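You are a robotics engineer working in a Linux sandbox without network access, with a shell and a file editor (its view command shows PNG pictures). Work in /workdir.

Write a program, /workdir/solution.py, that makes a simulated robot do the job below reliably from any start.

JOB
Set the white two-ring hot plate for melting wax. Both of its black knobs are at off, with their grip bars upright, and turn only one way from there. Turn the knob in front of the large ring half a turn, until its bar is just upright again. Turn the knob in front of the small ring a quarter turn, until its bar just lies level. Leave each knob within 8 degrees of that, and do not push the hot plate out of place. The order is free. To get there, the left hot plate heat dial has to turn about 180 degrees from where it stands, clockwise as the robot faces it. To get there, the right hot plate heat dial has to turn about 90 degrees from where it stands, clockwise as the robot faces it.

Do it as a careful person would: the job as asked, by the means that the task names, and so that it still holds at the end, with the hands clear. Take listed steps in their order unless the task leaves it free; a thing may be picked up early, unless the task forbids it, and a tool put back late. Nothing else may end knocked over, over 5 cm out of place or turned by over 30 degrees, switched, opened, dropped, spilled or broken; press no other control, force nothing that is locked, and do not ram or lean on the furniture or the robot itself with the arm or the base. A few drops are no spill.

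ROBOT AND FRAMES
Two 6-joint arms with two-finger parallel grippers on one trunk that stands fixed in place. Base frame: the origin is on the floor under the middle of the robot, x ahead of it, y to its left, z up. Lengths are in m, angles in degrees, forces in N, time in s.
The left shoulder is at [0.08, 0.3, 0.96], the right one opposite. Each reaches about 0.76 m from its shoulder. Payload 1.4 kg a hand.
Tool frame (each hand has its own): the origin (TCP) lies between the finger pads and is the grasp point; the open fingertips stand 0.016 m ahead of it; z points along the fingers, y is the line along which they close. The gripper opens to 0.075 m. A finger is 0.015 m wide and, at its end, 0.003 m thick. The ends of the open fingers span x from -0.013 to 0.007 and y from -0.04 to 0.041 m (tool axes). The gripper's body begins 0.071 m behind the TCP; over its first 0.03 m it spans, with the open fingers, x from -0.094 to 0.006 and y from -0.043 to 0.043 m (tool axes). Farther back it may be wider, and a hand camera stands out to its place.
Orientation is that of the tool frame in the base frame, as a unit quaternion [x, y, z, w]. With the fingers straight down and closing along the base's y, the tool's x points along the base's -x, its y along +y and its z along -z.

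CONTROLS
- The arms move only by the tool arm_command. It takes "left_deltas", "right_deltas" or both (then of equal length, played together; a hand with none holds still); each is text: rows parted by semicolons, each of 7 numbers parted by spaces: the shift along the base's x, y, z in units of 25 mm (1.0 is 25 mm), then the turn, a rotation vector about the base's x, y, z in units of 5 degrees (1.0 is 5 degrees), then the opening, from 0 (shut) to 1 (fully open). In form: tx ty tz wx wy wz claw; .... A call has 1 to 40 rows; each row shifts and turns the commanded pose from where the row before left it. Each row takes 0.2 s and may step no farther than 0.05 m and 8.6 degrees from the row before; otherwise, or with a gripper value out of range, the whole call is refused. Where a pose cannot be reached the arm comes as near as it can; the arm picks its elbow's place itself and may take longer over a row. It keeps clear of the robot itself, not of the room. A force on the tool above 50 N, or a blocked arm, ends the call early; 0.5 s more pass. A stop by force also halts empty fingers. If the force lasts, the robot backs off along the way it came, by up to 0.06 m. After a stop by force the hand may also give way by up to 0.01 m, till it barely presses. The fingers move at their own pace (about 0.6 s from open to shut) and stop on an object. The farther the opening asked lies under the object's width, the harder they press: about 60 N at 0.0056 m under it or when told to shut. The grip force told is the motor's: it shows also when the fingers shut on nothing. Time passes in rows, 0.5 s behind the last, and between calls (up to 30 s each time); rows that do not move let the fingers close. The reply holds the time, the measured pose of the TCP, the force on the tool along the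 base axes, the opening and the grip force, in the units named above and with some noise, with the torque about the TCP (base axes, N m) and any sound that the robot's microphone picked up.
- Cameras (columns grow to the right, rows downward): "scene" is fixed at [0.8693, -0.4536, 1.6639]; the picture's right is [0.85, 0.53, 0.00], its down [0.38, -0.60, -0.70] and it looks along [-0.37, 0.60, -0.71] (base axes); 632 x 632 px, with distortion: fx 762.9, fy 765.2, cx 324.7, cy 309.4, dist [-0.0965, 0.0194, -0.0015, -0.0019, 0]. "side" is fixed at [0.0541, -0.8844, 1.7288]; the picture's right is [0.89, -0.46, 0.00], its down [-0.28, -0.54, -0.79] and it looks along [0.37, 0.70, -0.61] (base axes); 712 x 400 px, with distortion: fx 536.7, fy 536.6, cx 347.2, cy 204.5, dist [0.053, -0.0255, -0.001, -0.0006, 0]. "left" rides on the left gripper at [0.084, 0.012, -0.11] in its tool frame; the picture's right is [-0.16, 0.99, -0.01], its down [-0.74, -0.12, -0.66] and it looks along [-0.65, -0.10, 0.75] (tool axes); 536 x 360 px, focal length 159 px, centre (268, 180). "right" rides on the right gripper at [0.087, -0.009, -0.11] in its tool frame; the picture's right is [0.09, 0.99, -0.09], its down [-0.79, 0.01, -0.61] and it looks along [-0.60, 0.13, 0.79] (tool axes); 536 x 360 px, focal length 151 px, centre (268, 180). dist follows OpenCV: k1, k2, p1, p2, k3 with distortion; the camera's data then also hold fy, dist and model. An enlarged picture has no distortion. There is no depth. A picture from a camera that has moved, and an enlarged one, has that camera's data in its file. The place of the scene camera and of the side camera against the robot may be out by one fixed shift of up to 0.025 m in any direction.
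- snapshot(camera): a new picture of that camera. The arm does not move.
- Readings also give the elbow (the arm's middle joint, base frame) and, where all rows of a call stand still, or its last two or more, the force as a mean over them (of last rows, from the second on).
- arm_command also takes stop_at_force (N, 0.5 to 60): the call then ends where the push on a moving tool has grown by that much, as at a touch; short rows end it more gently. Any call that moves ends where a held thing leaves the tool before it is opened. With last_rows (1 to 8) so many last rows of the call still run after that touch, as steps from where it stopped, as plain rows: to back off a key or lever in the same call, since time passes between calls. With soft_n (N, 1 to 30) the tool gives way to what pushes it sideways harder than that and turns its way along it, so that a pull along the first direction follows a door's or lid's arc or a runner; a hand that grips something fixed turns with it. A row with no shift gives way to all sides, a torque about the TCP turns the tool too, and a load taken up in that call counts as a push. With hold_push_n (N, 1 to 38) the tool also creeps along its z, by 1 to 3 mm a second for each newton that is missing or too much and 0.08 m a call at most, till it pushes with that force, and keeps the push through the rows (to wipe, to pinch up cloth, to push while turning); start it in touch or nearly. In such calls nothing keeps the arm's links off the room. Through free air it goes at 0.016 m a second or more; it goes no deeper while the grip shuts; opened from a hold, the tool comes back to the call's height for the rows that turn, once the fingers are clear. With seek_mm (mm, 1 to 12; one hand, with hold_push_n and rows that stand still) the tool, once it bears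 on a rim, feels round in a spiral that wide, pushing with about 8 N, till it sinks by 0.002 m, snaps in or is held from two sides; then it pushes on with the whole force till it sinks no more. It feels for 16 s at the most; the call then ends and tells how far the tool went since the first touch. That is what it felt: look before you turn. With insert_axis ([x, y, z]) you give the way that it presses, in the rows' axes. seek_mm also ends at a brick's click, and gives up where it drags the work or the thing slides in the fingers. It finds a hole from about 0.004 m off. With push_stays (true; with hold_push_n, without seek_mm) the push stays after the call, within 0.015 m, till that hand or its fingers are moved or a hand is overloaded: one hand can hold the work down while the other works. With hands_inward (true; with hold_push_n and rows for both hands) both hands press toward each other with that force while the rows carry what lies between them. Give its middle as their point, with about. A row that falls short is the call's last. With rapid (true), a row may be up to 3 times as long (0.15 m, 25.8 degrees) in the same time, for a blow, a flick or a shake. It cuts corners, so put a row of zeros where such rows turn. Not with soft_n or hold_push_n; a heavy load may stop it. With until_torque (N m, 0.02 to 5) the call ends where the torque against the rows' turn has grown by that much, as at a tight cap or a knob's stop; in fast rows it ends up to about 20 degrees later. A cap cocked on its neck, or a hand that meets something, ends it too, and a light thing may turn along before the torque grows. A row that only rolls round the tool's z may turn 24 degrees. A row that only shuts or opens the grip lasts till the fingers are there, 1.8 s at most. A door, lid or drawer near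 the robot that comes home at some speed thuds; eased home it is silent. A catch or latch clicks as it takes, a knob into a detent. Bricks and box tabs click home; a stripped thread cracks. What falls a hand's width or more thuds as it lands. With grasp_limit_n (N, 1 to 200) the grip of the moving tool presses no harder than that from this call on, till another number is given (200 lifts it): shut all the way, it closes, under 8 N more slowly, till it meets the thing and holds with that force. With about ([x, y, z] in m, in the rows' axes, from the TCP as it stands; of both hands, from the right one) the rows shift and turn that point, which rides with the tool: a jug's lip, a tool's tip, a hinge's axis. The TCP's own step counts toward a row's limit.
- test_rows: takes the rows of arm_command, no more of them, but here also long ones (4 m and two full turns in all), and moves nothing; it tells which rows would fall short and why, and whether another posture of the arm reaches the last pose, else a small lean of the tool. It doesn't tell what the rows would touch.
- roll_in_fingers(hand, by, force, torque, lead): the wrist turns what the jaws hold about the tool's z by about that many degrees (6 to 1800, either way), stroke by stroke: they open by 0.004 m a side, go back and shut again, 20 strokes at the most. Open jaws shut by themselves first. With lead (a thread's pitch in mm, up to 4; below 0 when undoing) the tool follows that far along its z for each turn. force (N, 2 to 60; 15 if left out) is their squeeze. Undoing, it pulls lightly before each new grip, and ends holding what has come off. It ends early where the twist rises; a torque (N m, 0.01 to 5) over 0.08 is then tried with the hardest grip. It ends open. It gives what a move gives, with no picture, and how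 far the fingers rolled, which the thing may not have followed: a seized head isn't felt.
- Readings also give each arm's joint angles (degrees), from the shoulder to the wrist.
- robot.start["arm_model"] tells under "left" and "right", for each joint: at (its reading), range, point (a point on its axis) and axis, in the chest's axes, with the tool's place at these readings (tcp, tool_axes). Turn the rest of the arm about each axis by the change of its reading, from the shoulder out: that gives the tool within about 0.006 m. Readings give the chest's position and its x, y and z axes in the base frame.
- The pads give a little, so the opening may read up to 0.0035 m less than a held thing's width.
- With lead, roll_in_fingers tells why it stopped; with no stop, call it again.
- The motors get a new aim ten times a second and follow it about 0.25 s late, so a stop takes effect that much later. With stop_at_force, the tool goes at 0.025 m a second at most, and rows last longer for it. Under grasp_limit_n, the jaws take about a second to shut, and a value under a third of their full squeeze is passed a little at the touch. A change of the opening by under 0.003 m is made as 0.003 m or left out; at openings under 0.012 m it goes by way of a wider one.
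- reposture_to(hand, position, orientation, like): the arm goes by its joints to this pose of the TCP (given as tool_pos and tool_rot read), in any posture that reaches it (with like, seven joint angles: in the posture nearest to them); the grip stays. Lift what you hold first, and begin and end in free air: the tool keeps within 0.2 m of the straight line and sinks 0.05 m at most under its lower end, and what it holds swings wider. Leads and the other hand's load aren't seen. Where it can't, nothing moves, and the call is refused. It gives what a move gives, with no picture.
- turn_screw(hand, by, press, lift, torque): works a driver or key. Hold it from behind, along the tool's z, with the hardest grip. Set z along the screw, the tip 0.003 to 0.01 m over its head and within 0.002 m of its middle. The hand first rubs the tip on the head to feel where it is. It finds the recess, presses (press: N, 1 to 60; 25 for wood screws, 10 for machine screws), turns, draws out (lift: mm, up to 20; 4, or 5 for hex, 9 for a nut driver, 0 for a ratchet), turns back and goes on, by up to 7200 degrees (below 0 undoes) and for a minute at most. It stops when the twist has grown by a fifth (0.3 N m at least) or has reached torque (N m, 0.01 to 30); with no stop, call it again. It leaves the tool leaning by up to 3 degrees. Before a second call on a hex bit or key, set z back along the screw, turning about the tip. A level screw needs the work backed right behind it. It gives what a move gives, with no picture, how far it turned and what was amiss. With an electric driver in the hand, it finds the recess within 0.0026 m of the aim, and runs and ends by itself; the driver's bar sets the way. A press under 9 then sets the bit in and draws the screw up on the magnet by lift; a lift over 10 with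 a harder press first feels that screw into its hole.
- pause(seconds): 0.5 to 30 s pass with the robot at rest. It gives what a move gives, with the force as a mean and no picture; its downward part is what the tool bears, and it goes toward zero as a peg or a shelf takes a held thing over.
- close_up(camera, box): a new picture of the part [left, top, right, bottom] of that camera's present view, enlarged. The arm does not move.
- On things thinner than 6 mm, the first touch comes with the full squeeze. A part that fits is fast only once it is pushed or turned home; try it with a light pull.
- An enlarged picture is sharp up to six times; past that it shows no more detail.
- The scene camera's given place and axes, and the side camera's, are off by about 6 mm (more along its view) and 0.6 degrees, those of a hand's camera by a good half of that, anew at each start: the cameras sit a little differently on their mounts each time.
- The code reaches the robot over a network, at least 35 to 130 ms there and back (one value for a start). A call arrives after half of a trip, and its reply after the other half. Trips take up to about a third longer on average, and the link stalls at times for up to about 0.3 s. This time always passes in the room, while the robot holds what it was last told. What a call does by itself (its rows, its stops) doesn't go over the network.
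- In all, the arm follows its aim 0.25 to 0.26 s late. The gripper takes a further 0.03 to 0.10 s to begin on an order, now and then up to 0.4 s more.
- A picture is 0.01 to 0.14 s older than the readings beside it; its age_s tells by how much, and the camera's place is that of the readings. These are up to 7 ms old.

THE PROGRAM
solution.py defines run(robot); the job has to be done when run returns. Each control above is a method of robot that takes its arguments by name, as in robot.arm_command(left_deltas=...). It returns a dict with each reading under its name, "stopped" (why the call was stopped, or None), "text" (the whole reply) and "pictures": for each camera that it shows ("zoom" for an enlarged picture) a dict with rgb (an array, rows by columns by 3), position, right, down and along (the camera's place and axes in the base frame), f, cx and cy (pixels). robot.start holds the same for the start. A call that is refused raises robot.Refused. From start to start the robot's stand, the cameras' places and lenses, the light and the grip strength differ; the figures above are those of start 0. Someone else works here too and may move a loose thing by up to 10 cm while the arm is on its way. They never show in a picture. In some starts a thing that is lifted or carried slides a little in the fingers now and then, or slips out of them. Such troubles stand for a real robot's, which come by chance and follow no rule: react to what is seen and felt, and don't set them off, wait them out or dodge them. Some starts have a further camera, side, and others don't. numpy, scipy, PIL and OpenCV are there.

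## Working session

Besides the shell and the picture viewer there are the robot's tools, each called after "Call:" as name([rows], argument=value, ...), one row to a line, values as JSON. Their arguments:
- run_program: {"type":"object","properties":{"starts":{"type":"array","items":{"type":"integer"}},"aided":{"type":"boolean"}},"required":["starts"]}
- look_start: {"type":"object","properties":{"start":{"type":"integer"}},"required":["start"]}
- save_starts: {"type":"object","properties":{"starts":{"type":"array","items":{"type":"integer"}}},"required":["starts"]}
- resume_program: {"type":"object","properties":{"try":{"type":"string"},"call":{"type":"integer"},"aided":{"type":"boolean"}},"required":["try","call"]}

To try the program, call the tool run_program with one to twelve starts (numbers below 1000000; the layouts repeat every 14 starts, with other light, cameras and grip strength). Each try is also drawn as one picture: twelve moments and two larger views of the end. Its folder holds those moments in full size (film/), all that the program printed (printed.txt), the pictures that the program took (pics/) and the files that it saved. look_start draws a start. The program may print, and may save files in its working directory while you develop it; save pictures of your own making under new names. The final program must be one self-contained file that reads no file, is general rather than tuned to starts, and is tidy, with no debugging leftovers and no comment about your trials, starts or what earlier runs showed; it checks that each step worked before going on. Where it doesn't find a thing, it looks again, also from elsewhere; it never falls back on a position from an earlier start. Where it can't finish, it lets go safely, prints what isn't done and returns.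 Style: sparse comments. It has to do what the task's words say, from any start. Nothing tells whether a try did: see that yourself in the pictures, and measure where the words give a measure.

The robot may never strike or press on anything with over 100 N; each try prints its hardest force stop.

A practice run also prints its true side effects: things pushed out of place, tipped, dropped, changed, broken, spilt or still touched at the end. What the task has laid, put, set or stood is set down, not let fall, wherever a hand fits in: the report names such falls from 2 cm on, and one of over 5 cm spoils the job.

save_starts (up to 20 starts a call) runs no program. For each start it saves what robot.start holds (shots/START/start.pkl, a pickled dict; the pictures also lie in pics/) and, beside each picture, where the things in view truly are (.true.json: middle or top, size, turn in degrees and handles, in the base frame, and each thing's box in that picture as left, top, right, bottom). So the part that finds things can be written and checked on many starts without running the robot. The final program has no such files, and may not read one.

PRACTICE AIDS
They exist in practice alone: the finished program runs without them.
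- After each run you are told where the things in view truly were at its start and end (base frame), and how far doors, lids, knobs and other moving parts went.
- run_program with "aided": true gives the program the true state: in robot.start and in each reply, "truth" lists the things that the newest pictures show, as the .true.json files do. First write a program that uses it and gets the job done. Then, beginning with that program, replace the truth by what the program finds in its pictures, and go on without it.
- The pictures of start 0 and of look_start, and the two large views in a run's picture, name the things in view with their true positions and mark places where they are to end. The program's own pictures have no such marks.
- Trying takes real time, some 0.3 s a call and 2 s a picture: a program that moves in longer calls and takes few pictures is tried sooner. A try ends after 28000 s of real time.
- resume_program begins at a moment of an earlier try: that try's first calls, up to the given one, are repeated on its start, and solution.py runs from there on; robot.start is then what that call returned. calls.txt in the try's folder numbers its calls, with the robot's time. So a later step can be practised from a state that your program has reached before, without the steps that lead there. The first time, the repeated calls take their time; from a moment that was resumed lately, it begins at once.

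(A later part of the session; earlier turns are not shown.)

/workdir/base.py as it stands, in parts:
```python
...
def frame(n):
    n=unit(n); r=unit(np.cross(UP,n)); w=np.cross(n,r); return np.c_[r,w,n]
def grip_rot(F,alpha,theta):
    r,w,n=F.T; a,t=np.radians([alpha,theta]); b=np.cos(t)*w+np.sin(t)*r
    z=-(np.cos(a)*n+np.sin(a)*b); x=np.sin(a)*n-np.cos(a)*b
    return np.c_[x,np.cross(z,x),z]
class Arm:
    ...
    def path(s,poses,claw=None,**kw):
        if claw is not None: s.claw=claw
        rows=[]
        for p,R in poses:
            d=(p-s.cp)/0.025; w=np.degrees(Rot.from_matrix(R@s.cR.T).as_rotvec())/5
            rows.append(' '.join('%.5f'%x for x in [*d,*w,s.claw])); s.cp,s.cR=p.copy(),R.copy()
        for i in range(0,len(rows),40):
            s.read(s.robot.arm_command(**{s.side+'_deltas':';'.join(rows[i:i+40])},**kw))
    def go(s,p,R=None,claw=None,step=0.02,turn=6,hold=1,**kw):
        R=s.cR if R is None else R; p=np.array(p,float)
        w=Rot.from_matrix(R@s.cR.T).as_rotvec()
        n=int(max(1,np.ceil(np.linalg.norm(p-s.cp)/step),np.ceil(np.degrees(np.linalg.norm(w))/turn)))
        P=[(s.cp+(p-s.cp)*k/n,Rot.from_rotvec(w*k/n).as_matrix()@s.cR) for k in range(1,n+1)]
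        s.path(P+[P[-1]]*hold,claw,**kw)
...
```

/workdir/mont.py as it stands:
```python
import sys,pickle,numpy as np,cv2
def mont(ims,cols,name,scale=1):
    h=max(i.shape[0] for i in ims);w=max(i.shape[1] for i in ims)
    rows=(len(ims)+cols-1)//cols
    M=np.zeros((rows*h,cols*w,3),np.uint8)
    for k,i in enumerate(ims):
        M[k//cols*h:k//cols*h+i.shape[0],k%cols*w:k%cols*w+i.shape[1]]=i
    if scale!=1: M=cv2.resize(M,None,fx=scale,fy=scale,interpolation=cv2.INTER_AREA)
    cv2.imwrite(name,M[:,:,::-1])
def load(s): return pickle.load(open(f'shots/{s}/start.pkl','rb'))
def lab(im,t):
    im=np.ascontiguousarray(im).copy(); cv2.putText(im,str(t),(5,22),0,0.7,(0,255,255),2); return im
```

Call:
run_program(starts=[3,4,5,9], aided=true)

```text
start 3: the program ran to its end; ended at 31 s after 29 calls; force stops 0; side effects: none; picture: runs/004_start3/film.png
truly, at the start (base frame, m): left hot plate heat dial middle [0.632, 0.309, 0.96], turned to 210.0 degrees (shut 210.0, open 0.0); right hot plate heat dial middle [0.642, 0.079, 0.96], turned to 210.0 degrees (shut 210.0, open 0.0); kettle base middle [0.446, 0.249, 0.928], turned -88.0 degrees; kettle base cord middle [0.434, 0.436, 0.948]; kettle base plug middle [0.436, 0.489, 1.067], turned 2.0 degrees; kettle middle [0.48, -0.53, 1.015], turned -88.0 degrees; kettle lid middle [0.48, -0.502, 1.115], turned to -0.0 degrees (shut 0.0, open 82.0); top craft drawer unit drawer middle [0.54, 0.205, 0.783], slid to 0.0 (shut 0.0, open 0.475); trivet middle [0.422, -0.074, 0.926], turned -65.0 degrees; cockle shell middle [0.636, -0.472, 0.928], turned -72.0 degrees; whelk shell middle [0.639, -0.518, 0.93], turned 67.0 degrees; scallop shell middle [0.641, -0.409, 0.926], turned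 -83.0 degrees; kitchen scale tare button middle [0.595, -0.235, 0.936], slid to -0.0 (shut 0.0, open 0.002); scallop shell middle [0.656, -0.57, 0.926], turned -132.0 degrees
truly, at the end (base frame, m): left hot plate heat dial middle [0.632, 0.309, 0.96], turned to 210.0 degrees (shut 210.0, open 0.0); right hot plate heat dial middle [0.642, 0.079, 0.96], turned to 209.3 degrees (shut 210.0, open 0.0); kettle base middle [0.446, 0.249, 0.928], turned -88.0 degrees; kitchen scale tare button middle [0.595, -0.235, 0.936], slid to -0.0 (shut 0.0, open 0.002); kettle base plug middle [0.436, 0.489, 1.067], turned 2.0 degrees; kettle base cord middle [0.434, 0.436, 0.948]; trivet middle [0.422, -0.074, 0.926], turned -65.0 degrees; kettle lid middle [0.48, -0.502, 1.115], turned to -0.0 degrees (shut 0.0, open 82.0); kettle middle [0.48, -0.53, 1.015], turned -88.0 degrees; kitchen scale middle [0.667, -0.163, 0.926], turned -77.0 degrees; scallop shell middle [0.641, -0.409, 0.926], turned -83.0 degrees; top craft drawer unit drawer middle [0.54, 0.205, 0.783], slid to 0.0 (shut 0.0, open 0.475); cockle shell middle [0.636, -0.472, 0.928], turned -72.0 degrees; whelk shell middle [0.705, -0.403, 0.932], turned -48.0 degrees; cube of soft wax middle [0.75, -0.282, 0.93]; small dish middle [0.75, -0.297, 0.926], turned -88.0 degrees
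truly, parts that move: left hot plate heat dial turns from 210 (shut) to 0 (open) degrees: 210 at the start, 210 to 210 on the way, 210 at the end; right hot plate heat dial turns from 210 (shut) to 0 (open) degrees: 210 at the start, 209.3 to 210 on the way, 209.3 at the end; kettle lid turns from 0 (shut) to 82 (open) degrees: -0 at the start, -0 to -0 on the way, -0 at the end; top craft drawer unit drawer slides from 0 (shut) to 475 (open) mm: 0 at the start, 0 to 0 on the way, 0 at the end; kitchen scale tare button slides from 0 (shut) to 2 (open) mm: -0 at the start, -0 to -0 on the way, -0 at the end; second craft drawer unit drawer slides from 0 (shut) to 475 (open) mm: 0 at the start, 0 to 0 on the way, 0 at the end; desk fan speed dial turns from 0 (shut) to 120 (open) degrees: 0 at the start, 0 to 0 on the way, 0 at the end
look t 2.6 p [0.4207 0.2003 1.0886] err [ 0.7  0.3 -1.4] [0.1 0.6 0. ] F [2.3, -0.6, 2.6] [0.01, 0.06, 0.03] w 0.075 0.1 q [20.8, -8.4, 0.0, 98.5, 42.4, 105.7, 13.9] None
pre t 5.7 p [0.5603 0.3045 0.9826] err [-4.1 -1.1  0.2] [-0.1  0.3  0.5] F [-6.4, -0.9, -1.6] [0.0, 0.0, 0.05] w 0.075 0.1 q [0.0, 17.8, 0.0, 94.2, 19.8, 92.2, 2.0] None
pre t 7.0 p [0.5974 0.3058 0.9791] err [-1.4 -1.3  3. ] [-0.2 -0.9  0.2] F [-5.1, -0.7, -1.3] [0.0, -0.03, 0.08] w 0.0529 0.0 q [-0.2, 25.3, 0.0, 85.2, 20.0, 91.7, 1.8] None
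pre t 8.7 p [0.5996 0.3062 0.9816] err [ 0.8 -0.9  5.5] [ 0.6 -0.6  0.1] F [0.8, -0.8, 1.6] [0.05, 0.05, -0.01] w 0.0529 0.0 q [-5.6, 25.7, 0.0, 85.9, 18.0, 77.8, 14.9] None
pre t 11.8 p [0.5991 0.3077 0.9827] err [0.3 0.6 6.6] [-0.4 -0.7  0.2] F [-0.7, 0.9, 1.8] [-0.06, 0.06, 0.01] w 0.0529 0.1 q [9.7, 27.5, 0.0, 88.1, 12.3, 119.1, -27.3] None
look t 19.2 p [ 0.4184 -0.2024  1.0919] err [-1.6 -2.4  1.9] [ 0.3 -0.1  0.5] F [-0.5, -1.3, 1.2] [-0.01, 0.08, 0.05] w 0.075 0.1 q [20.3, -9.5, 0.0, 99.2, 42.0, 105.0, 13.3] None
pre t 23.4 p [0.5744 0.0703 0.9853] err [ 0.  -5.3  2.9] [-0.3 -0.3 -0.3] F [-5.3, -4.1, -0.6] [-0.07, -0.02, -0.05] w 0.075 0.2 q [34.0, 39.3, 0.0, 72.3, 9.3, 96.1, 57.2] None
pre t 24.9 p [0.6074 0.0768 0.9817] err [-1.4 -0.3  5.6] [ 0.3 -0.7 -0.3] F [-11.1, -7.8, -1.9] [0.1, -0.04, -0.05] w 0.0529 0.0 q [32.5, 47.5, 0.0, 59.3, 13.4, 94.6, 56.8] None
pre t 26.2 p [0.6094 0.0818 0.9742] err [ 0.6  4.7 -1.9] [ 0.4 -0.6  0.3] F [6.1, 4.8, -0.1] [-0.03, -0.05, -0.02] w 0.0529 0.7 q [31.5, 46.5, 0.0, 67.9, 1.4, 90.5, 64.4] None

start 4: the program ran to its end; ended at 30 s after 29 calls; force stops 0; side effects: none; picture: runs/004_start4/film.png
truly, at the start (base frame, m): left hot plate heat dial middle [0.671, 0.209, 0.956], turned to 210.0 degrees (shut 210.0, open 0.0); right hot plate heat dial middle [0.646, -0.02, 0.956], turned to 210.0 degrees (shut 210.0, open 0.0); kettle switch middle [0.295, -0.611, 0.935], turned to -0.0 degrees (shut 0.0, open 14.0); kettle lid middle [0.397, -0.569, 1.112], turned to -0.0 degrees (shut 0.0, open 82.0); kettle middle [0.394, -0.597, 1.011], turned -96.0 degrees; kettle base cord middle [0.494, 0.365, 0.944]; kettle base plug middle [0.505, 0.416, 1.063], turned -6.0 degrees; kettle base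 middle [0.478, 0.178, 0.925], turned -96.0 degrees; scallop shell middle [0.577, -0.495, 0.923], turned -92.0 degrees; whelk shell middle [0.557, -0.612, 0.926], turned 58.0 degrees; trivet middle [0.436, -0.044, 0.922], turned -75.0 degrees; kitchen scale tare button middle [0.581, -0.304, 0.932], slid to -0.0 (shut 0.0, open 0.002); top craft drawer unit drawer middle [0.565, 0.12, 0.779], slid to 0.0 (shut 0.0, open 0.475); whelk shell middle [0.635, -0.498, 0.929], turned -57.0 degrees; scallop shell middle [0.628, -0.555, 0.922], turned 147.0 degrees; wooden shell tray middle [0.621, -0.59, 0.922], turned -96.0 degrees
truly, at the end (base frame, m): left hot plate heat dial middle [0.671, 0.209, 0.956], turned to 210.0 degrees (shut 210.0, open 0.0); right hot plate heat dial middle [0.646, -0.02, 0.956], turned to 210.0 degrees (shut 210.0, open 0.0); kettle base plug middle [0.505, 0.416, 1.063], turned -6.0 degrees; kettle base middle [0.478, 0.178, 0.925], turned -96.0 degrees; kettle base cord middle [0.494, 0.365, 0.944]; kitchen scale tare button middle [0.581, -0.304, 0.932], slid to -0.0 (shut 0.0, open 0.002); trivet middle [0.436, -0.044, 0.922], turned -75.0 degrees; kitchen scale middle [0.672, -0.259, 0.922], turned -96.0 degrees; kettle lid middle [0.397, -0.569, 1.112], turned to -0.0 degrees (shut 0.0, open 82.0); scallop shell middle [0.577, -0.495, 0.923], turned -92.0 degrees; cube of soft wax middle [0.698, -0.393, 0.926]; kettle middle [0.394, -0.597, 1.011], turned -96.0 degrees; small dish middle [0.696, -0.407, 0.922], turned -96.0 degrees; whelk shell middle [0.635, -0.498, 0.929], turned -57.0 degrees; top craft drawer unit drawer middle [0.565, 0.12, 0.779], slid to 0.0 (shut 0.0, open 0.475); cube of soft wax middle [0.694, -0.423,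 0.926]
truly, parts that move: left hot plate heat dial turns from 210 (shut) to 0 (open) degrees: 210 at the start, 210 to 210 on the way, 210 at the end; right hot plate heat dial turns from 210 (shut) to 0 (open) degrees: 210 at the start, 210 to 210 on the way, 210 at the end; kettle switch turns from 0 (shut) to 14 (open) degrees: -0 at the start, -0 to -0 on the way, -0 at the end; kettle lid turns from 0 (shut) to 82 (open) degrees: -0 at the start, -0 to -0 on the way, -0 at the end; kitchen scale tare button slides from 0 (shut) to 2 (open) mm: -0 at the start, -0 to -0 on the way, -0 at the end; top craft drawer unit drawer slides from 0 (shut) to 475 (open) mm: 0 at the start, 0 to 0 on the way, 0 at the end; second craft drawer unit drawer slides from 0 (shut) to 475 (open) mm: 0 at the start, 0 to 0 on the way, 0 at the end; desk fan speed dial turns from 0 (shut) to 120 (open) degrees: 0 at the start, 0 to 0 on the way, 0 at the end
look t 2.6 p [0.4212 0.1996 1.0886] err [ 1.2 -0.4 -1.4] [-0.2  0.7 -0.1] F [3.5, -0.4, 2.4] [0.03, 0.06, -0.08] w 0.075 0.1 q [20.7, -8.2, 0.0, 98.3, 42.4, 105.3, 13.9] None
pre t 5.8 p [0.5985 0.2168 0.9801] err [-5.3  0.3  0.7] [-0.1  0.5  0.5] F [-5.7, -0.2, -1.2] [0.03, 0.06, 0.01] w 0.075 0.0 q [9.4, 28.1, 0.0, 80.2, 23.7, 92.6, 2.5] None
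pre t 7.1 p [0.6368 0.2113 0.9779] err [-1.2 -1.5  4.8] [ 0.  -0.7  0.2] F [-6.1, 0.3, -1.4] [0.03, -0.04, 0.09] w 0.053 0.1 q [9.3, 36.7, 0.0, 67.9, 26.2, 92.6, 2.0] None
pre t 8.8 p [0.6379 0.2117 0.9746] err [-0.1 -1.1  1.5] [ 0.7 -0.2 -0.3] F [2.6, -0.9, 1.2] [0.05, 0.06, 0.03] w 0.053 0.0 q [4.3, 37.0, 0.0, 69.7, 23.4, 78.6, 15.4] None
pre t 11.8 p [0.6385 0.2137 0.9798] err [0.5 0.9 6.7] [-0.7 -0.4  0.1] F [-0.9, 0.4, 1.1] [-0.09, 0.08, -0.07] w 0.053 0.1 q [18.1, 38.4, 0.0, 71.6, 17.9, 118.6, -27.5] None
look t 19.5 p [ 0.4185 -0.2007  1.0909] err [-1.5 -0.7  0.9] [-0.2  0.3  0.4] F [-1.3, -1.4, 0.1] [-0.01, 0.06, 0.05] w 0.075 0.0 q [20.9, -9.0, 0.0, 98.7, 42.5, 105.6, 13.5] None
pre t 23.1 p [ 0.5773 -0.017   0.9786] err [-1.5 -4.5 -0.8] [-0.8 -0.  -0. ] F [-7.6, -4.5, -1.2] [-0.06, 0.03, 0.0] w 0.075 0.1 q [27.2, 29.4, 0.0, 89.1, 2.8, 97.4, 57.8] None
pre t 24.4 p [ 0.611  -0.0165  0.9766] err [-2.  -0.3  3.5] [ 0.1 -0.3 -0. ] F [-2.3, 0.1, 0.6] [-0.01, 0.04, -0.09] w 0.053 0.0 q [25.3, 36.1, 0.0, 79.7, 4.9, 95.5, 57.4] None
pre t 25.8 p [ 0.6121 -0.0153  0.9652] err [-0.9  0.9 -7.9] [-0.9  0.5  0.4] F [2.2, 1.2, -1.1] [-0.07, -0.02, -0.01] w 0.053 0.0 q [24.2, 36.0, 0.0, 86.4, -5.2, 92.1, 64.5] None

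start 5: the program ran to its end; ended at 32 s after 29 calls; force stops 0; side effects: none; picture: runs/004_start5/film.png
truly, at the start (base frame, m): left hot plate heat dial middle [0.658, 0.24, 0.949], turned to 210.0 degrees (shut 210.0, open 0.0); right hot plate heat dial middle [0.65, 0.01, 0.949], turned to 210.0 degrees (shut 210.0, open 0.0); kettle switch middle [0.343, -0.605, 0.928], turned to -0.0 degrees (shut 0.0, open 14.0); kettle base cord middle [0.469, 0.382, 0.937]; kettle base plug middle [0.476, 0.435, 1.056], turned -2.0 degrees; kettle base middle [0.467, 0.195, 0.917], turned -92.0 degrees; kettle lid middle [0.442, -0.556, 1.105], turned to -0.0 degrees (shut 0.0, open 82.0); kettle middle [0.44, -0.584, 1.004], turned -92.0 degrees; trivet middle [0.427, -0.04, 0.915], turned -131.0 degrees; cockle shell middle [0.599, -0.538, 0.917], turned -76.0 degrees; scallop shell middle [0.609, -0.477, 0.916], turned -88.0 degrees; top craft drawer unit drawer middle [0.558, 0.144, 0.772], slid to 0.0 (shut 0.0, open 0.475); whelk shell middle [0.598, -0.584, 0.919], turned 62.0 degrees; kitchen scale tare button middle [0.605, -0.278, 0.925], slid to -0.0 (shut 0.0, open 0.002); scallop shell middle [0.612, -0.636, 0.916], turned -136.0 degrees
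truly, at the end (base frame, m): left hot plate heat dial middle [0.658, 0.24, 0.949], turned to 210.0 degrees (shut 210.0, open 0.0); right hot plate heat dial middle [0.65, 0.01, 0.949], turned to 210.0 degrees (shut 210.0, open 0.0); kettle base plug middle [0.476, 0.435, 1.056], turned -2.0 degrees; kettle base middle [0.467, 0.195, 0.917], turned -92.0 degrees; kettle base cord middle [0.469, 0.382, 0.937]; kitchen scale tare button middle [0.605, -0.278, 0.925], slid to -0.0 (shut 0.0, open 0.002); trivet middle [0.427, -0.04, 0.915], turned -131.0 degrees; kettle lid middle [0.442, -0.556, 1.105], turned to -0.0 degrees (shut 0.0, open 82.0); kitchen scale middle [0.693, -0.226, 0.915], turned -92.0 degrees; scallop shell middle [0.609, -0.477, 0.916], turned -88.0 degrees; kettle middle [0.44, -0.584, 1.004], turned -92.0 degrees; top craft drawer unit drawer middle [0.558, 0.144, 0.772], slid to 0.0 (shut 0.0, open 0.475); cube of soft wax middle [0.728, -0.358, 0.919]; small dish middle [0.728, -0.373, 0.915], turned -92.0 degrees; whelk shell middle [0.674, -0.477, 0.922], turned -53.0 degrees; cube of soft wax middle [0.727, -0.389, 0.919]
truly, parts that move: left hot plate heat dial turns from 210 (shut) to 0 (open) degrees: 210 at the start, 210 to 210 on the way, 210 at the end; right hot plate heat dial turns from 210 (shut) to 0 (open) degrees: 210 at the start, 210 to 210 on the way, 210 at the end; kettle switch turns from 0 (shut) to 14 (open) degrees: -0 at the start, -0 to -0 on the way, -0 at the end; kettle lid turns from 0 (shut) to 82 (open) degrees: -0 at the start, -0 to -0 on the way, -0 at the end; top craft drawer unit drawer slides from 0 (shut) to 475 (open) mm: 0 at the start, 0 to 0 on the way, 0 at the end; kitchen scale tare button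 slides from 0 (shut) to 2 (open) mm: -0 at the start, -0 to -0 on the way, -0 at the end; second craft drawer unit drawer slides from 0 (shut) to 475 (open) mm: 0 at the start, 0 to 0 on the way, 0 at the end; desk fan speed dial turns from 0 (shut) to 120 (open) degrees: 0 at the start, 0 to 0 on the way, 0 at the end
look t 2.6 p [0.4201 0.2004 1.0884] err [ 0.1  0.4 -1.6] [ 0.2  0.5 -0.1] F [4.4, -2.6, 4.1] [0.01, 0.09, 0.09] w 0.0751 0.0 q [20.8, -8.7, 0.0, 99.0, 42.0, 105.8, 13.7] None
pre t 6.0 p [0.5856 0.242  0.9715] err [-3.8 -0.7  0.1] [0.  0.1 0.2] F [-3.6, 0.2, -0.3] [0.0, 0.05, 0.06] w 0.0751 0.0 q [7.3, 24.3, 0.0, 87.8, 19.5, 94.2, 3.6] None
pre t 7.5 p [0.6217 0.2408 0.968 ] err [-2.1 -0.7  2.9] [-0.  -0.5  0.1] F [-3.4, -0.8, -0.9] [-0.02, -0.06, 0.08] w 0.053 0.1 q [6.9, 32.3, 0.0, 77.0, 21.6, 93.8, 3.3] None
pre t 9.3 p [0.6238 0.2413 0.9663] err [ 0.  -0.2  1.2] [ 0.6 -0.2 -0.1] F [3.8, -0.7, 1.3] [0.09, 0.1, 0.02] w 0.053 0.0 q [1.8, 32.3, 0.0, 79.2, 18.2, 80.0, 16.6] None
pre t 12.6 p [0.6237 0.2423 0.9715] err [-0.1  0.8  6.4] [-1.  -0.5  0.1] F [0.8, 0.5, 1.3] [-0.07, 0.08, -0.01] w 0.053 0.0 q [16.0, 35.0, 0.0, 78.6, 15.0, 120.1, -25.6] None
look t 20.3 p [ 0.4177 -0.2012  1.0911] err [-2.3 -1.2  1.1] [0.2 0.1 0.1] F [0.9, -0.4, 2.3] [-0.06, 0.07, 0.04] w 0.0751 0.1 q [20.7, -9.4, 0.0, 99.2, 42.1, 105.4, 13.8] None
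pre t 24.3 p [0.5791 0.0084 0.9713] err [-2.3 -4.3 -0.1] [-0.5  0.1 -0.3] F [-4.9, -2.6, -0.4] [-0.05, 0.09, 0.03] w 0.0751 0.2 q [28.7, 33.1, 0.0, 85.1, 3.2, 95.2, 56.8] None
pre t 25.7 p [0.6147 0.0114 0.9693] err [-1.1 -0.1  4.2] [ 0.3 -0.5 -0. ] F [-6.5, -2.3, -1.2] [0.05, -0.05, -0.03] w 0.053 0.1 q [26.9, 40.4, 0.0, 74.4, 5.5, 93.3, 56.1] None
pre t 27.2 p [0.6157 0.012  0.9591] err [-0.1  0.5 -6. ] [-0.7  0.4 -0.1] F [4.1, 2.5, -0.1] [-0.07, 0.04, 0.01] w 0.053 0.1 q [25.8, 40.2, 0.0, 81.0, -4.2, 90.0, 63.6] None

start 9: the program ran to its end; ended at 35 s after 31 calls; force stops 0; side effects: none; picture: runs/004_start9/film.png
truly, at the start (base frame, m): left hot plate heat dial middle [0.687, 0.247, 0.947], turned to 210.0 degrees (shut 210.0, open 0.0); right hot plate heat dial middle [0.683, 0.017, 0.947], turned to 210.0 degrees (shut 210.0, open 0.0); kettle base cord middle [0.497, 0.386, 0.935]; kettle base middle [0.498, 0.198, 0.915], turned -91.0 degrees; trivet middle [0.503, -0.122, 0.913], turned -140.0 degrees; kettle base plug middle [0.502, 0.438, 1.054], turned -1.0 degrees; kettle switch middle [0.387, -0.603, 0.926], turned to -0.0 degrees (shut 0.0, open 14.0); kettle middle [0.484, -0.581, 1.002], turned -91.0 degrees; top craft drawer unit drawer middle [0.589, 0.149, 0.77], slid to 0.0 (shut 0.0, open 0.475); kitchen scale tare button middle [0.653, -0.265, 0.923], slid to -0.0 (shut 0.0, open 0.002); kettle lid middle [0.485, -0.553, 1.103], turned to -0.0 degrees (shut 0.0, open 82.0); scallop shell middle [0.653, -0.461, 0.914], turned -87.0 degrees; left glassware cupboard door middle [0.383, -0.311, 0.485], turned to 0.0 degrees (shut 0.0, open 94.0); cockle shell middle [0.643, -0.531, 0.915], turned -75.0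 degrees; second craft drawer unit drawer middle [0.589, 0.149, 0.618], slid to 0.0 (shut 0.0, open 0.475); whelk shell middle [0.716, -0.46, 0.92], turned -52.0 degrees
truly, at the end (base frame, m): left hot plate heat dial middle [0.687, 0.247, 0.947], turned to 210.0 degrees (shut 210.0, open 0.0); right hot plate heat dial middle [0.683, 0.017, 0.947], turned to 210.0 degrees (shut 210.0, open 0.0); kettle base middle [0.498, 0.198, 0.915], turned -91.0 degrees; kettle base plug middle [0.502, 0.438, 1.054], turned -1.0 degrees; kettle base cord middle [0.497, 0.386, 0.935]; trivet middle [0.503, -0.122, 0.913], turned -140.0 degrees; kitchen scale tare button middle [0.653, -0.265, 0.923], slid to -0.0 (shut 0.0, open 0.002); kettle lid middle [0.485, -0.553, 1.103], turned to -0.0 degrees (shut 0.0, open 82.0); kettle middle [0.484, -0.581, 1.002], turned -91.0 degrees; top craft drawer unit drawer middle [0.589, 0.149, 0.77], slid to 0.0 (shut 0.0, open 0.475); scallop shell middle [0.653, -0.461, 0.914], turned -87.0 degrees; kitchen scale middle [0.741, -0.212, 0.913], turned -92.0 degrees; kettle switch middle [0.387, -0.603, 0.926], turned to -0.0 degrees (shut 0.0, open 14.0); whelk shell middle [0.716, -0.46, 0.92], turned -52.0 degrees; cockle shell middle [0.643, -0.531, 0.915], turned -75.0 degrees; cube of soft wax middle [0.768, -0.35, 0.917]
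truly, parts that move: left hot plate heat dial turns from 210 (shut) to 0 (open) degrees: 210 at the start, 210 to 210 on the way, 210 at the end; right hot plate heat dial turns from 210 (shut) to 0 (open) degrees: 210 at the start, 210 to 210 on the way, 210 at the end; kettle switch turns from 0 (shut) to 14 (open) degrees: -0 at the start, -0 to -0 on the way, -0 at the end; top craft drawer unit drawer slides from 0 (shut) to 475 (open) mm: 0 at the start, 0 to 0 on the way, 0 at the end; kitchen scale tare button slides from 0 (shut) to 2 (open) mm: -0 at the start, -0 to -0 on the way, -0 at the end; kettle lid turns from 0 (shut) to 82 (open) degrees: -0 at the start, -0 to -0 on the way, -0 at the end; left glassware cupboard door turns from 0 (shut) to 94 (open) degrees: 0 at the start, 0 to 0 on the way, 0 at the end; second craft drawer unit drawer slides from 0 (shut) to 475 (open) mm: 0 at the start, 0 to 0 on the way, 0 at the end
look t 4.8 p [0.4195 0.2011 1.0889] err [-0.5  1.1 -1.1] [0.4 0.6 0. ] F [2.8, -0.8, 2.4] [0.06, 0.06, 0.0] w 0.075 0.1 q [20.9, -8.5, 0.0, 98.6, 42.5, 105.9, 13.7] None
pre t 8.4 p [0.6147 0.2465 0.9705] err [-4.6 -1.9  1.1] [ 0.1 -0.   0.3] F [-10.6, 0.2, -2.3] [-0.01, -0.09, 0.08] w 0.075 0.0 q [6.5, 30.9, 0.0, 78.4, 22.3, 94.4, 3.8] None
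pre t 9.9 p [0.651  0.2457 0.9681] err [-2.7 -2.1  5. ] [-0.1 -0.8  0.4] F [-8.6, 0.2, -1.7] [-0.02, -0.08, 0.05] w 0.053 0.0 q [6.2, 39.5, 0.0, 65.6, 25.7, 94.2, 3.7] None
pre t 11.8 p [0.6521 0.2472 0.9614] err [-1.6 -0.6 -1.7] [ 0.7  0.5 -0.1] F [3.4, -0.1, 1.3] [0.04, 0.05, 0.0] w 0.053 0.1 q [1.2, 39.7, 0.0, 67.9, 22.7, 80.3, 16.8] None
pre t 14.8 p [0.6538 0.2488 0.9705] err [0.1 1.  7.4] [-0.7 -0.6  0.4] F [1.0, 0.2, 2.3] [-0.05, 0.09, -0.03] w 0.053 0.1 q [14.6, 42.4, 0.0, 66.7, 19.4, 120.2, -25.9] None
look t 23.5 p [ 0.4207 -0.2002  1.0886] err [ 0.7 -0.2 -1.4] [-0.1  0.6  0.2] F [1.9, -0.2, 1.8] [-0.01, 0.02, 0.06] w 0.075 0.0 q [20.7, -8.4, 0.0, 98.6, 42.3, 105.4, 13.6] None
pre t 27.6 p [0.6143 0.013  0.9718] err [-1.  -5.4  2.4] [-0.6  0.2 -0.2] F [-6.0, -3.2, 0.8] [-0.08, 0.03, -0.02] w 0.075 0.1 q [26.9, 41.1, 0.0, 71.8, 8.5, 92.8, 55.2] None
pre t 29.1 p [0.6469 0.019  0.9685] err [-2.8  1.2  5.4] [ 0.3 -0.2 -0.3] F [-7.5, -3.5, -0.6] [0.02, 0.01, -0.01] w 0.053 0.1 q [25.8, 49.4, 0.0, 58.7, 12.4, 91.7, 55.3] None
pre t 30.5 p [0.649  0.0183 0.9543] err [-0.7  0.5 -8.8] [-0.7  0.8  0.1] F [5.2, 2.0, -0.2] [-0.04, 0.03, -0.01] w 0.053 0.0 q [24.5, 48.9, 0.0, 66.7, 2.0, 87.7, 62.5] None
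```

```bash
cd /workdir; python3 -c "
from mont import *
ims=[]
for s in (3,4,5,9):
    D=pickle.load(open(f'runs/004_start{s}/data.pkl','rb'))['D']
    ims+=[D[0]['wide']['rgb'],D[2]['zoom'][0]['rgb'],D[-1]['zoom'][0]['rgb']]
mont(ims,3,'v/m1.png',1)
"
```

```text
(no output)
```

View /workdir/v/m1.png

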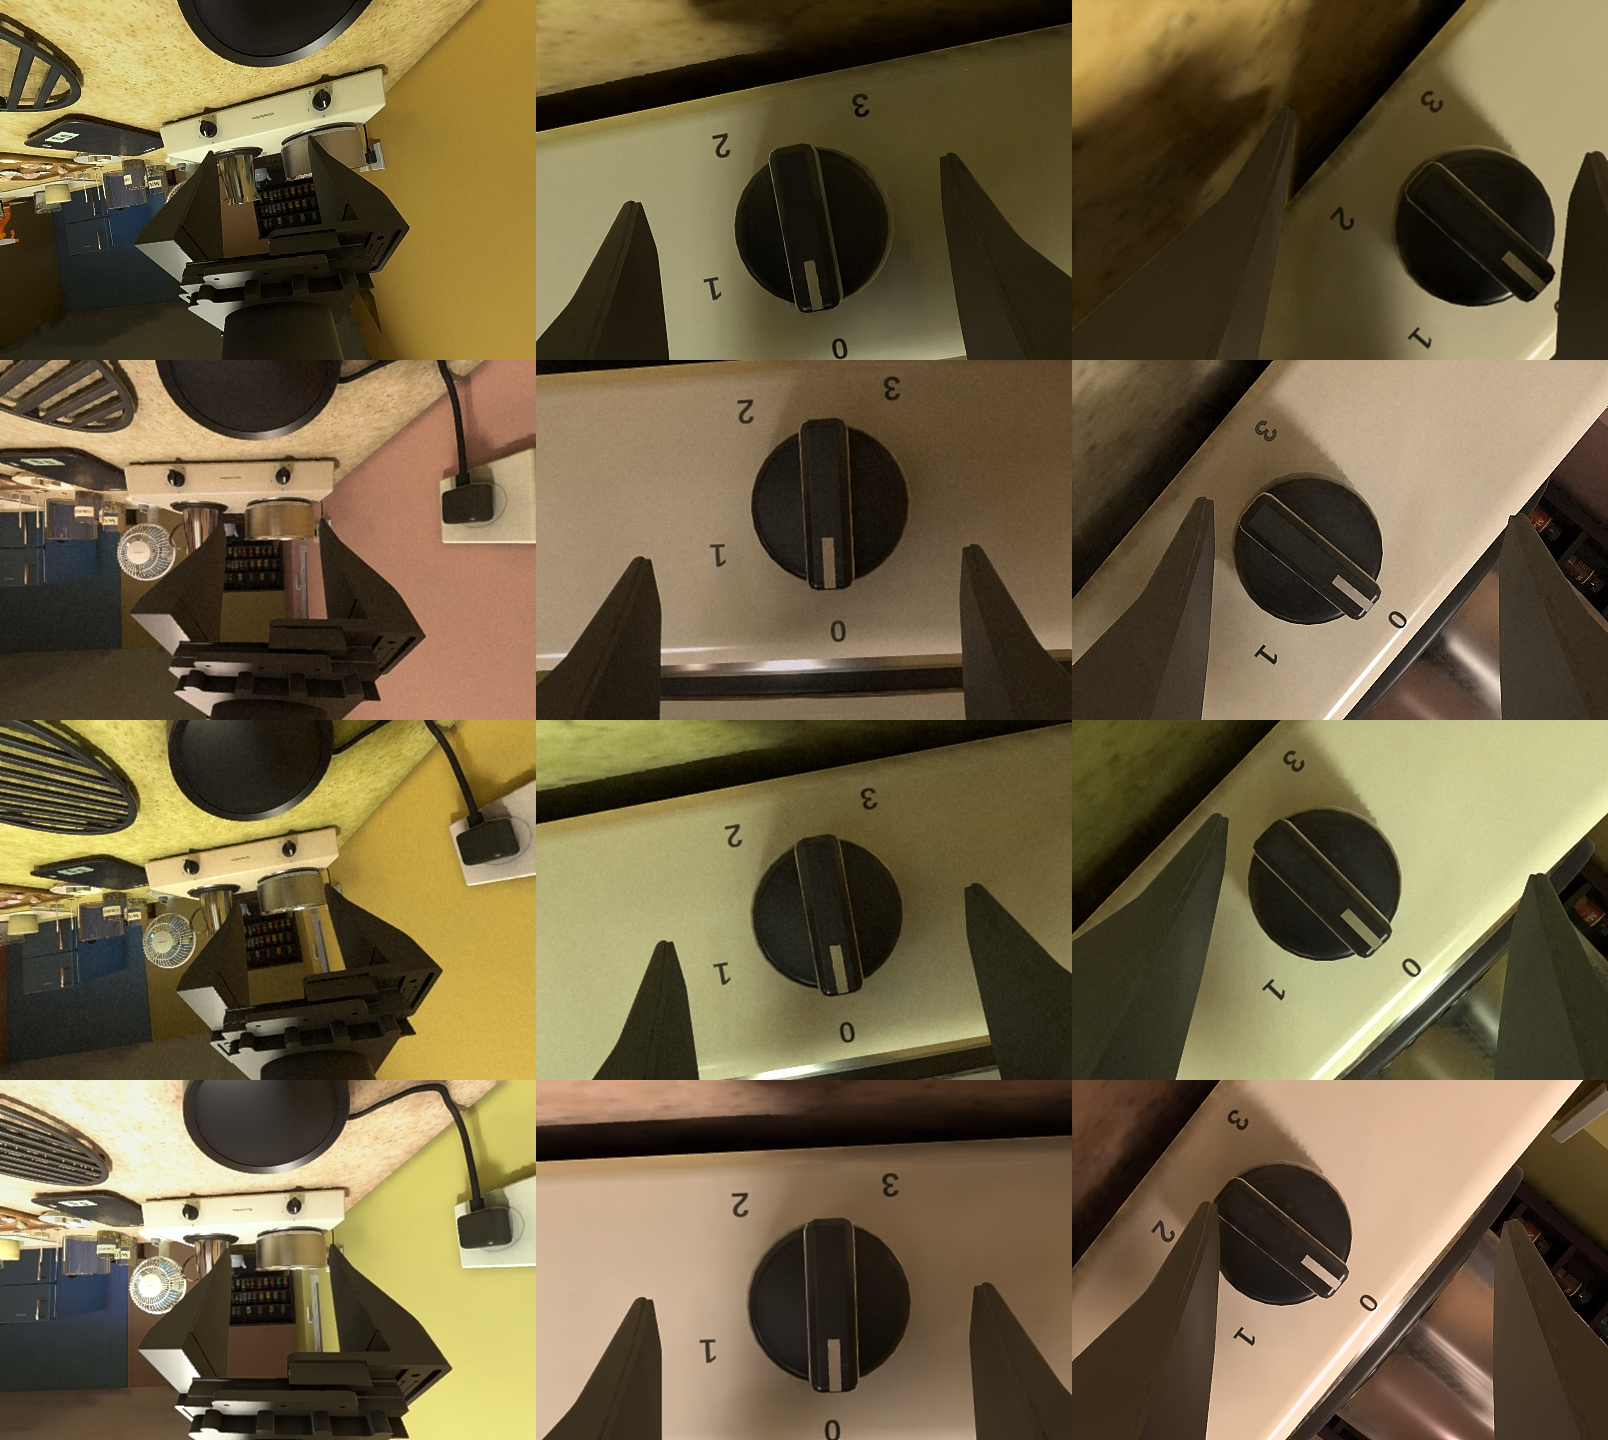

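```bash
cd /workdir; cat > kin.py <<'E'
class Kin:
    def __init__(self,start,side):
        m=start['arm_model'][side]; P=np.array(m['point'])+start['chest position']; A=np.array(m['axis'])
        T=np.array(m['tool_axes']).T; tcp=np.array(m['tcp'])+start['chest position']
        self.root=np.r_[P[0,:2],P[1,2]]; self.neck=np.linalg.norm((P[1]-P[0])[:2])
        self.upper=np.linalg.norm(P[3]-P[1]); self.fore=np.linalg.norm(P[4]-P[3])
        W=P[6]+A[6]*((P[5]-P[6])@A[6]); self.link=np.linalg.norm(W-P[4]); self.wrist=T.T@(W-tcp)
    def fk(self,q):
        a=np.cumsum(q[1:4]); L=np.array([self.upper,self.fore,self.link]); r=self.neck+L@np.sin(a)
        R=(Rot.from_euler('z',q[0])*Rot.from_euler('YXZ',[a[2],q[4],q[5]])).as_matrix()
        return self.root+[r*np.cos(q[0]),r*np.sin(q[0]),L@np.cos(a)]-R@self.wrist,R
    def ik(self,p,R):
        W=p+R@self.wrist-self.root; yaw=np.arctan2(W[1],W[0])
        pit,side,roll=(Rot.from_euler('z',-yaw)*Rot.from_matrix(R)).as_euler('YXZ'); pit%=2*np.pi
        r=np.hypot(*W[:2])-self.neck-self.link*np.sin(pit); h=W[2]-self.link*np.cos(pit)
        c=(r*r+h*h-self.upper**2-self.fore**2)/(2*self.upper*self.fore)
        e=np.arccos(min(c,1)); s=np.arctan2(r,h)-np.arctan2(self.fore*np.sin(e),self.upper+self.fore*np.cos(e))
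        return np.array([yaw,s,e,pit-s-e,side,roll])
E
cat base.py kin.py > solution.py; cat >> solution.py <<'E'
def run(robot):
    s=robot.start; a=Arm(robot,'left'); k=Kin(s,'left'); print(vars(k))
    if a.cp[2]<1.0: a.go([a.cp[0],a.cp[1],1.01])
    a.go([0.42,0.2,1.09],grip_rot(frame([-1,0,0]),40,0))
    a.go([0.66,0.2,0.99],grip_rot(frame([-1,0,0.18]),31,10))
    q0=k.ik(a.cp,a.cR); out=[]
    print('chk',k.fk(q0)[0]-a.cp)
    for j in range(6):
        amp=[2,1.2,1.6,3,3,3][j]; L=[]
        for x in np.array([-1,-.6,-.2,.2,.4,.5,.6,.6,.3,0,-.3,-.6,-.8,-.9,-1,0])*amp:
            q=q0.copy(); q[j]+=np.radians(x); a.path([k.fk(q)]*2)
            e=np.degrees(k.ik(a.p,a.R)-q0); L.append('%.2f:%.2f'%(x,e[j]))
        print(j,' '.join(L),np.round(e,2))
E
```

```text
(no output)
```

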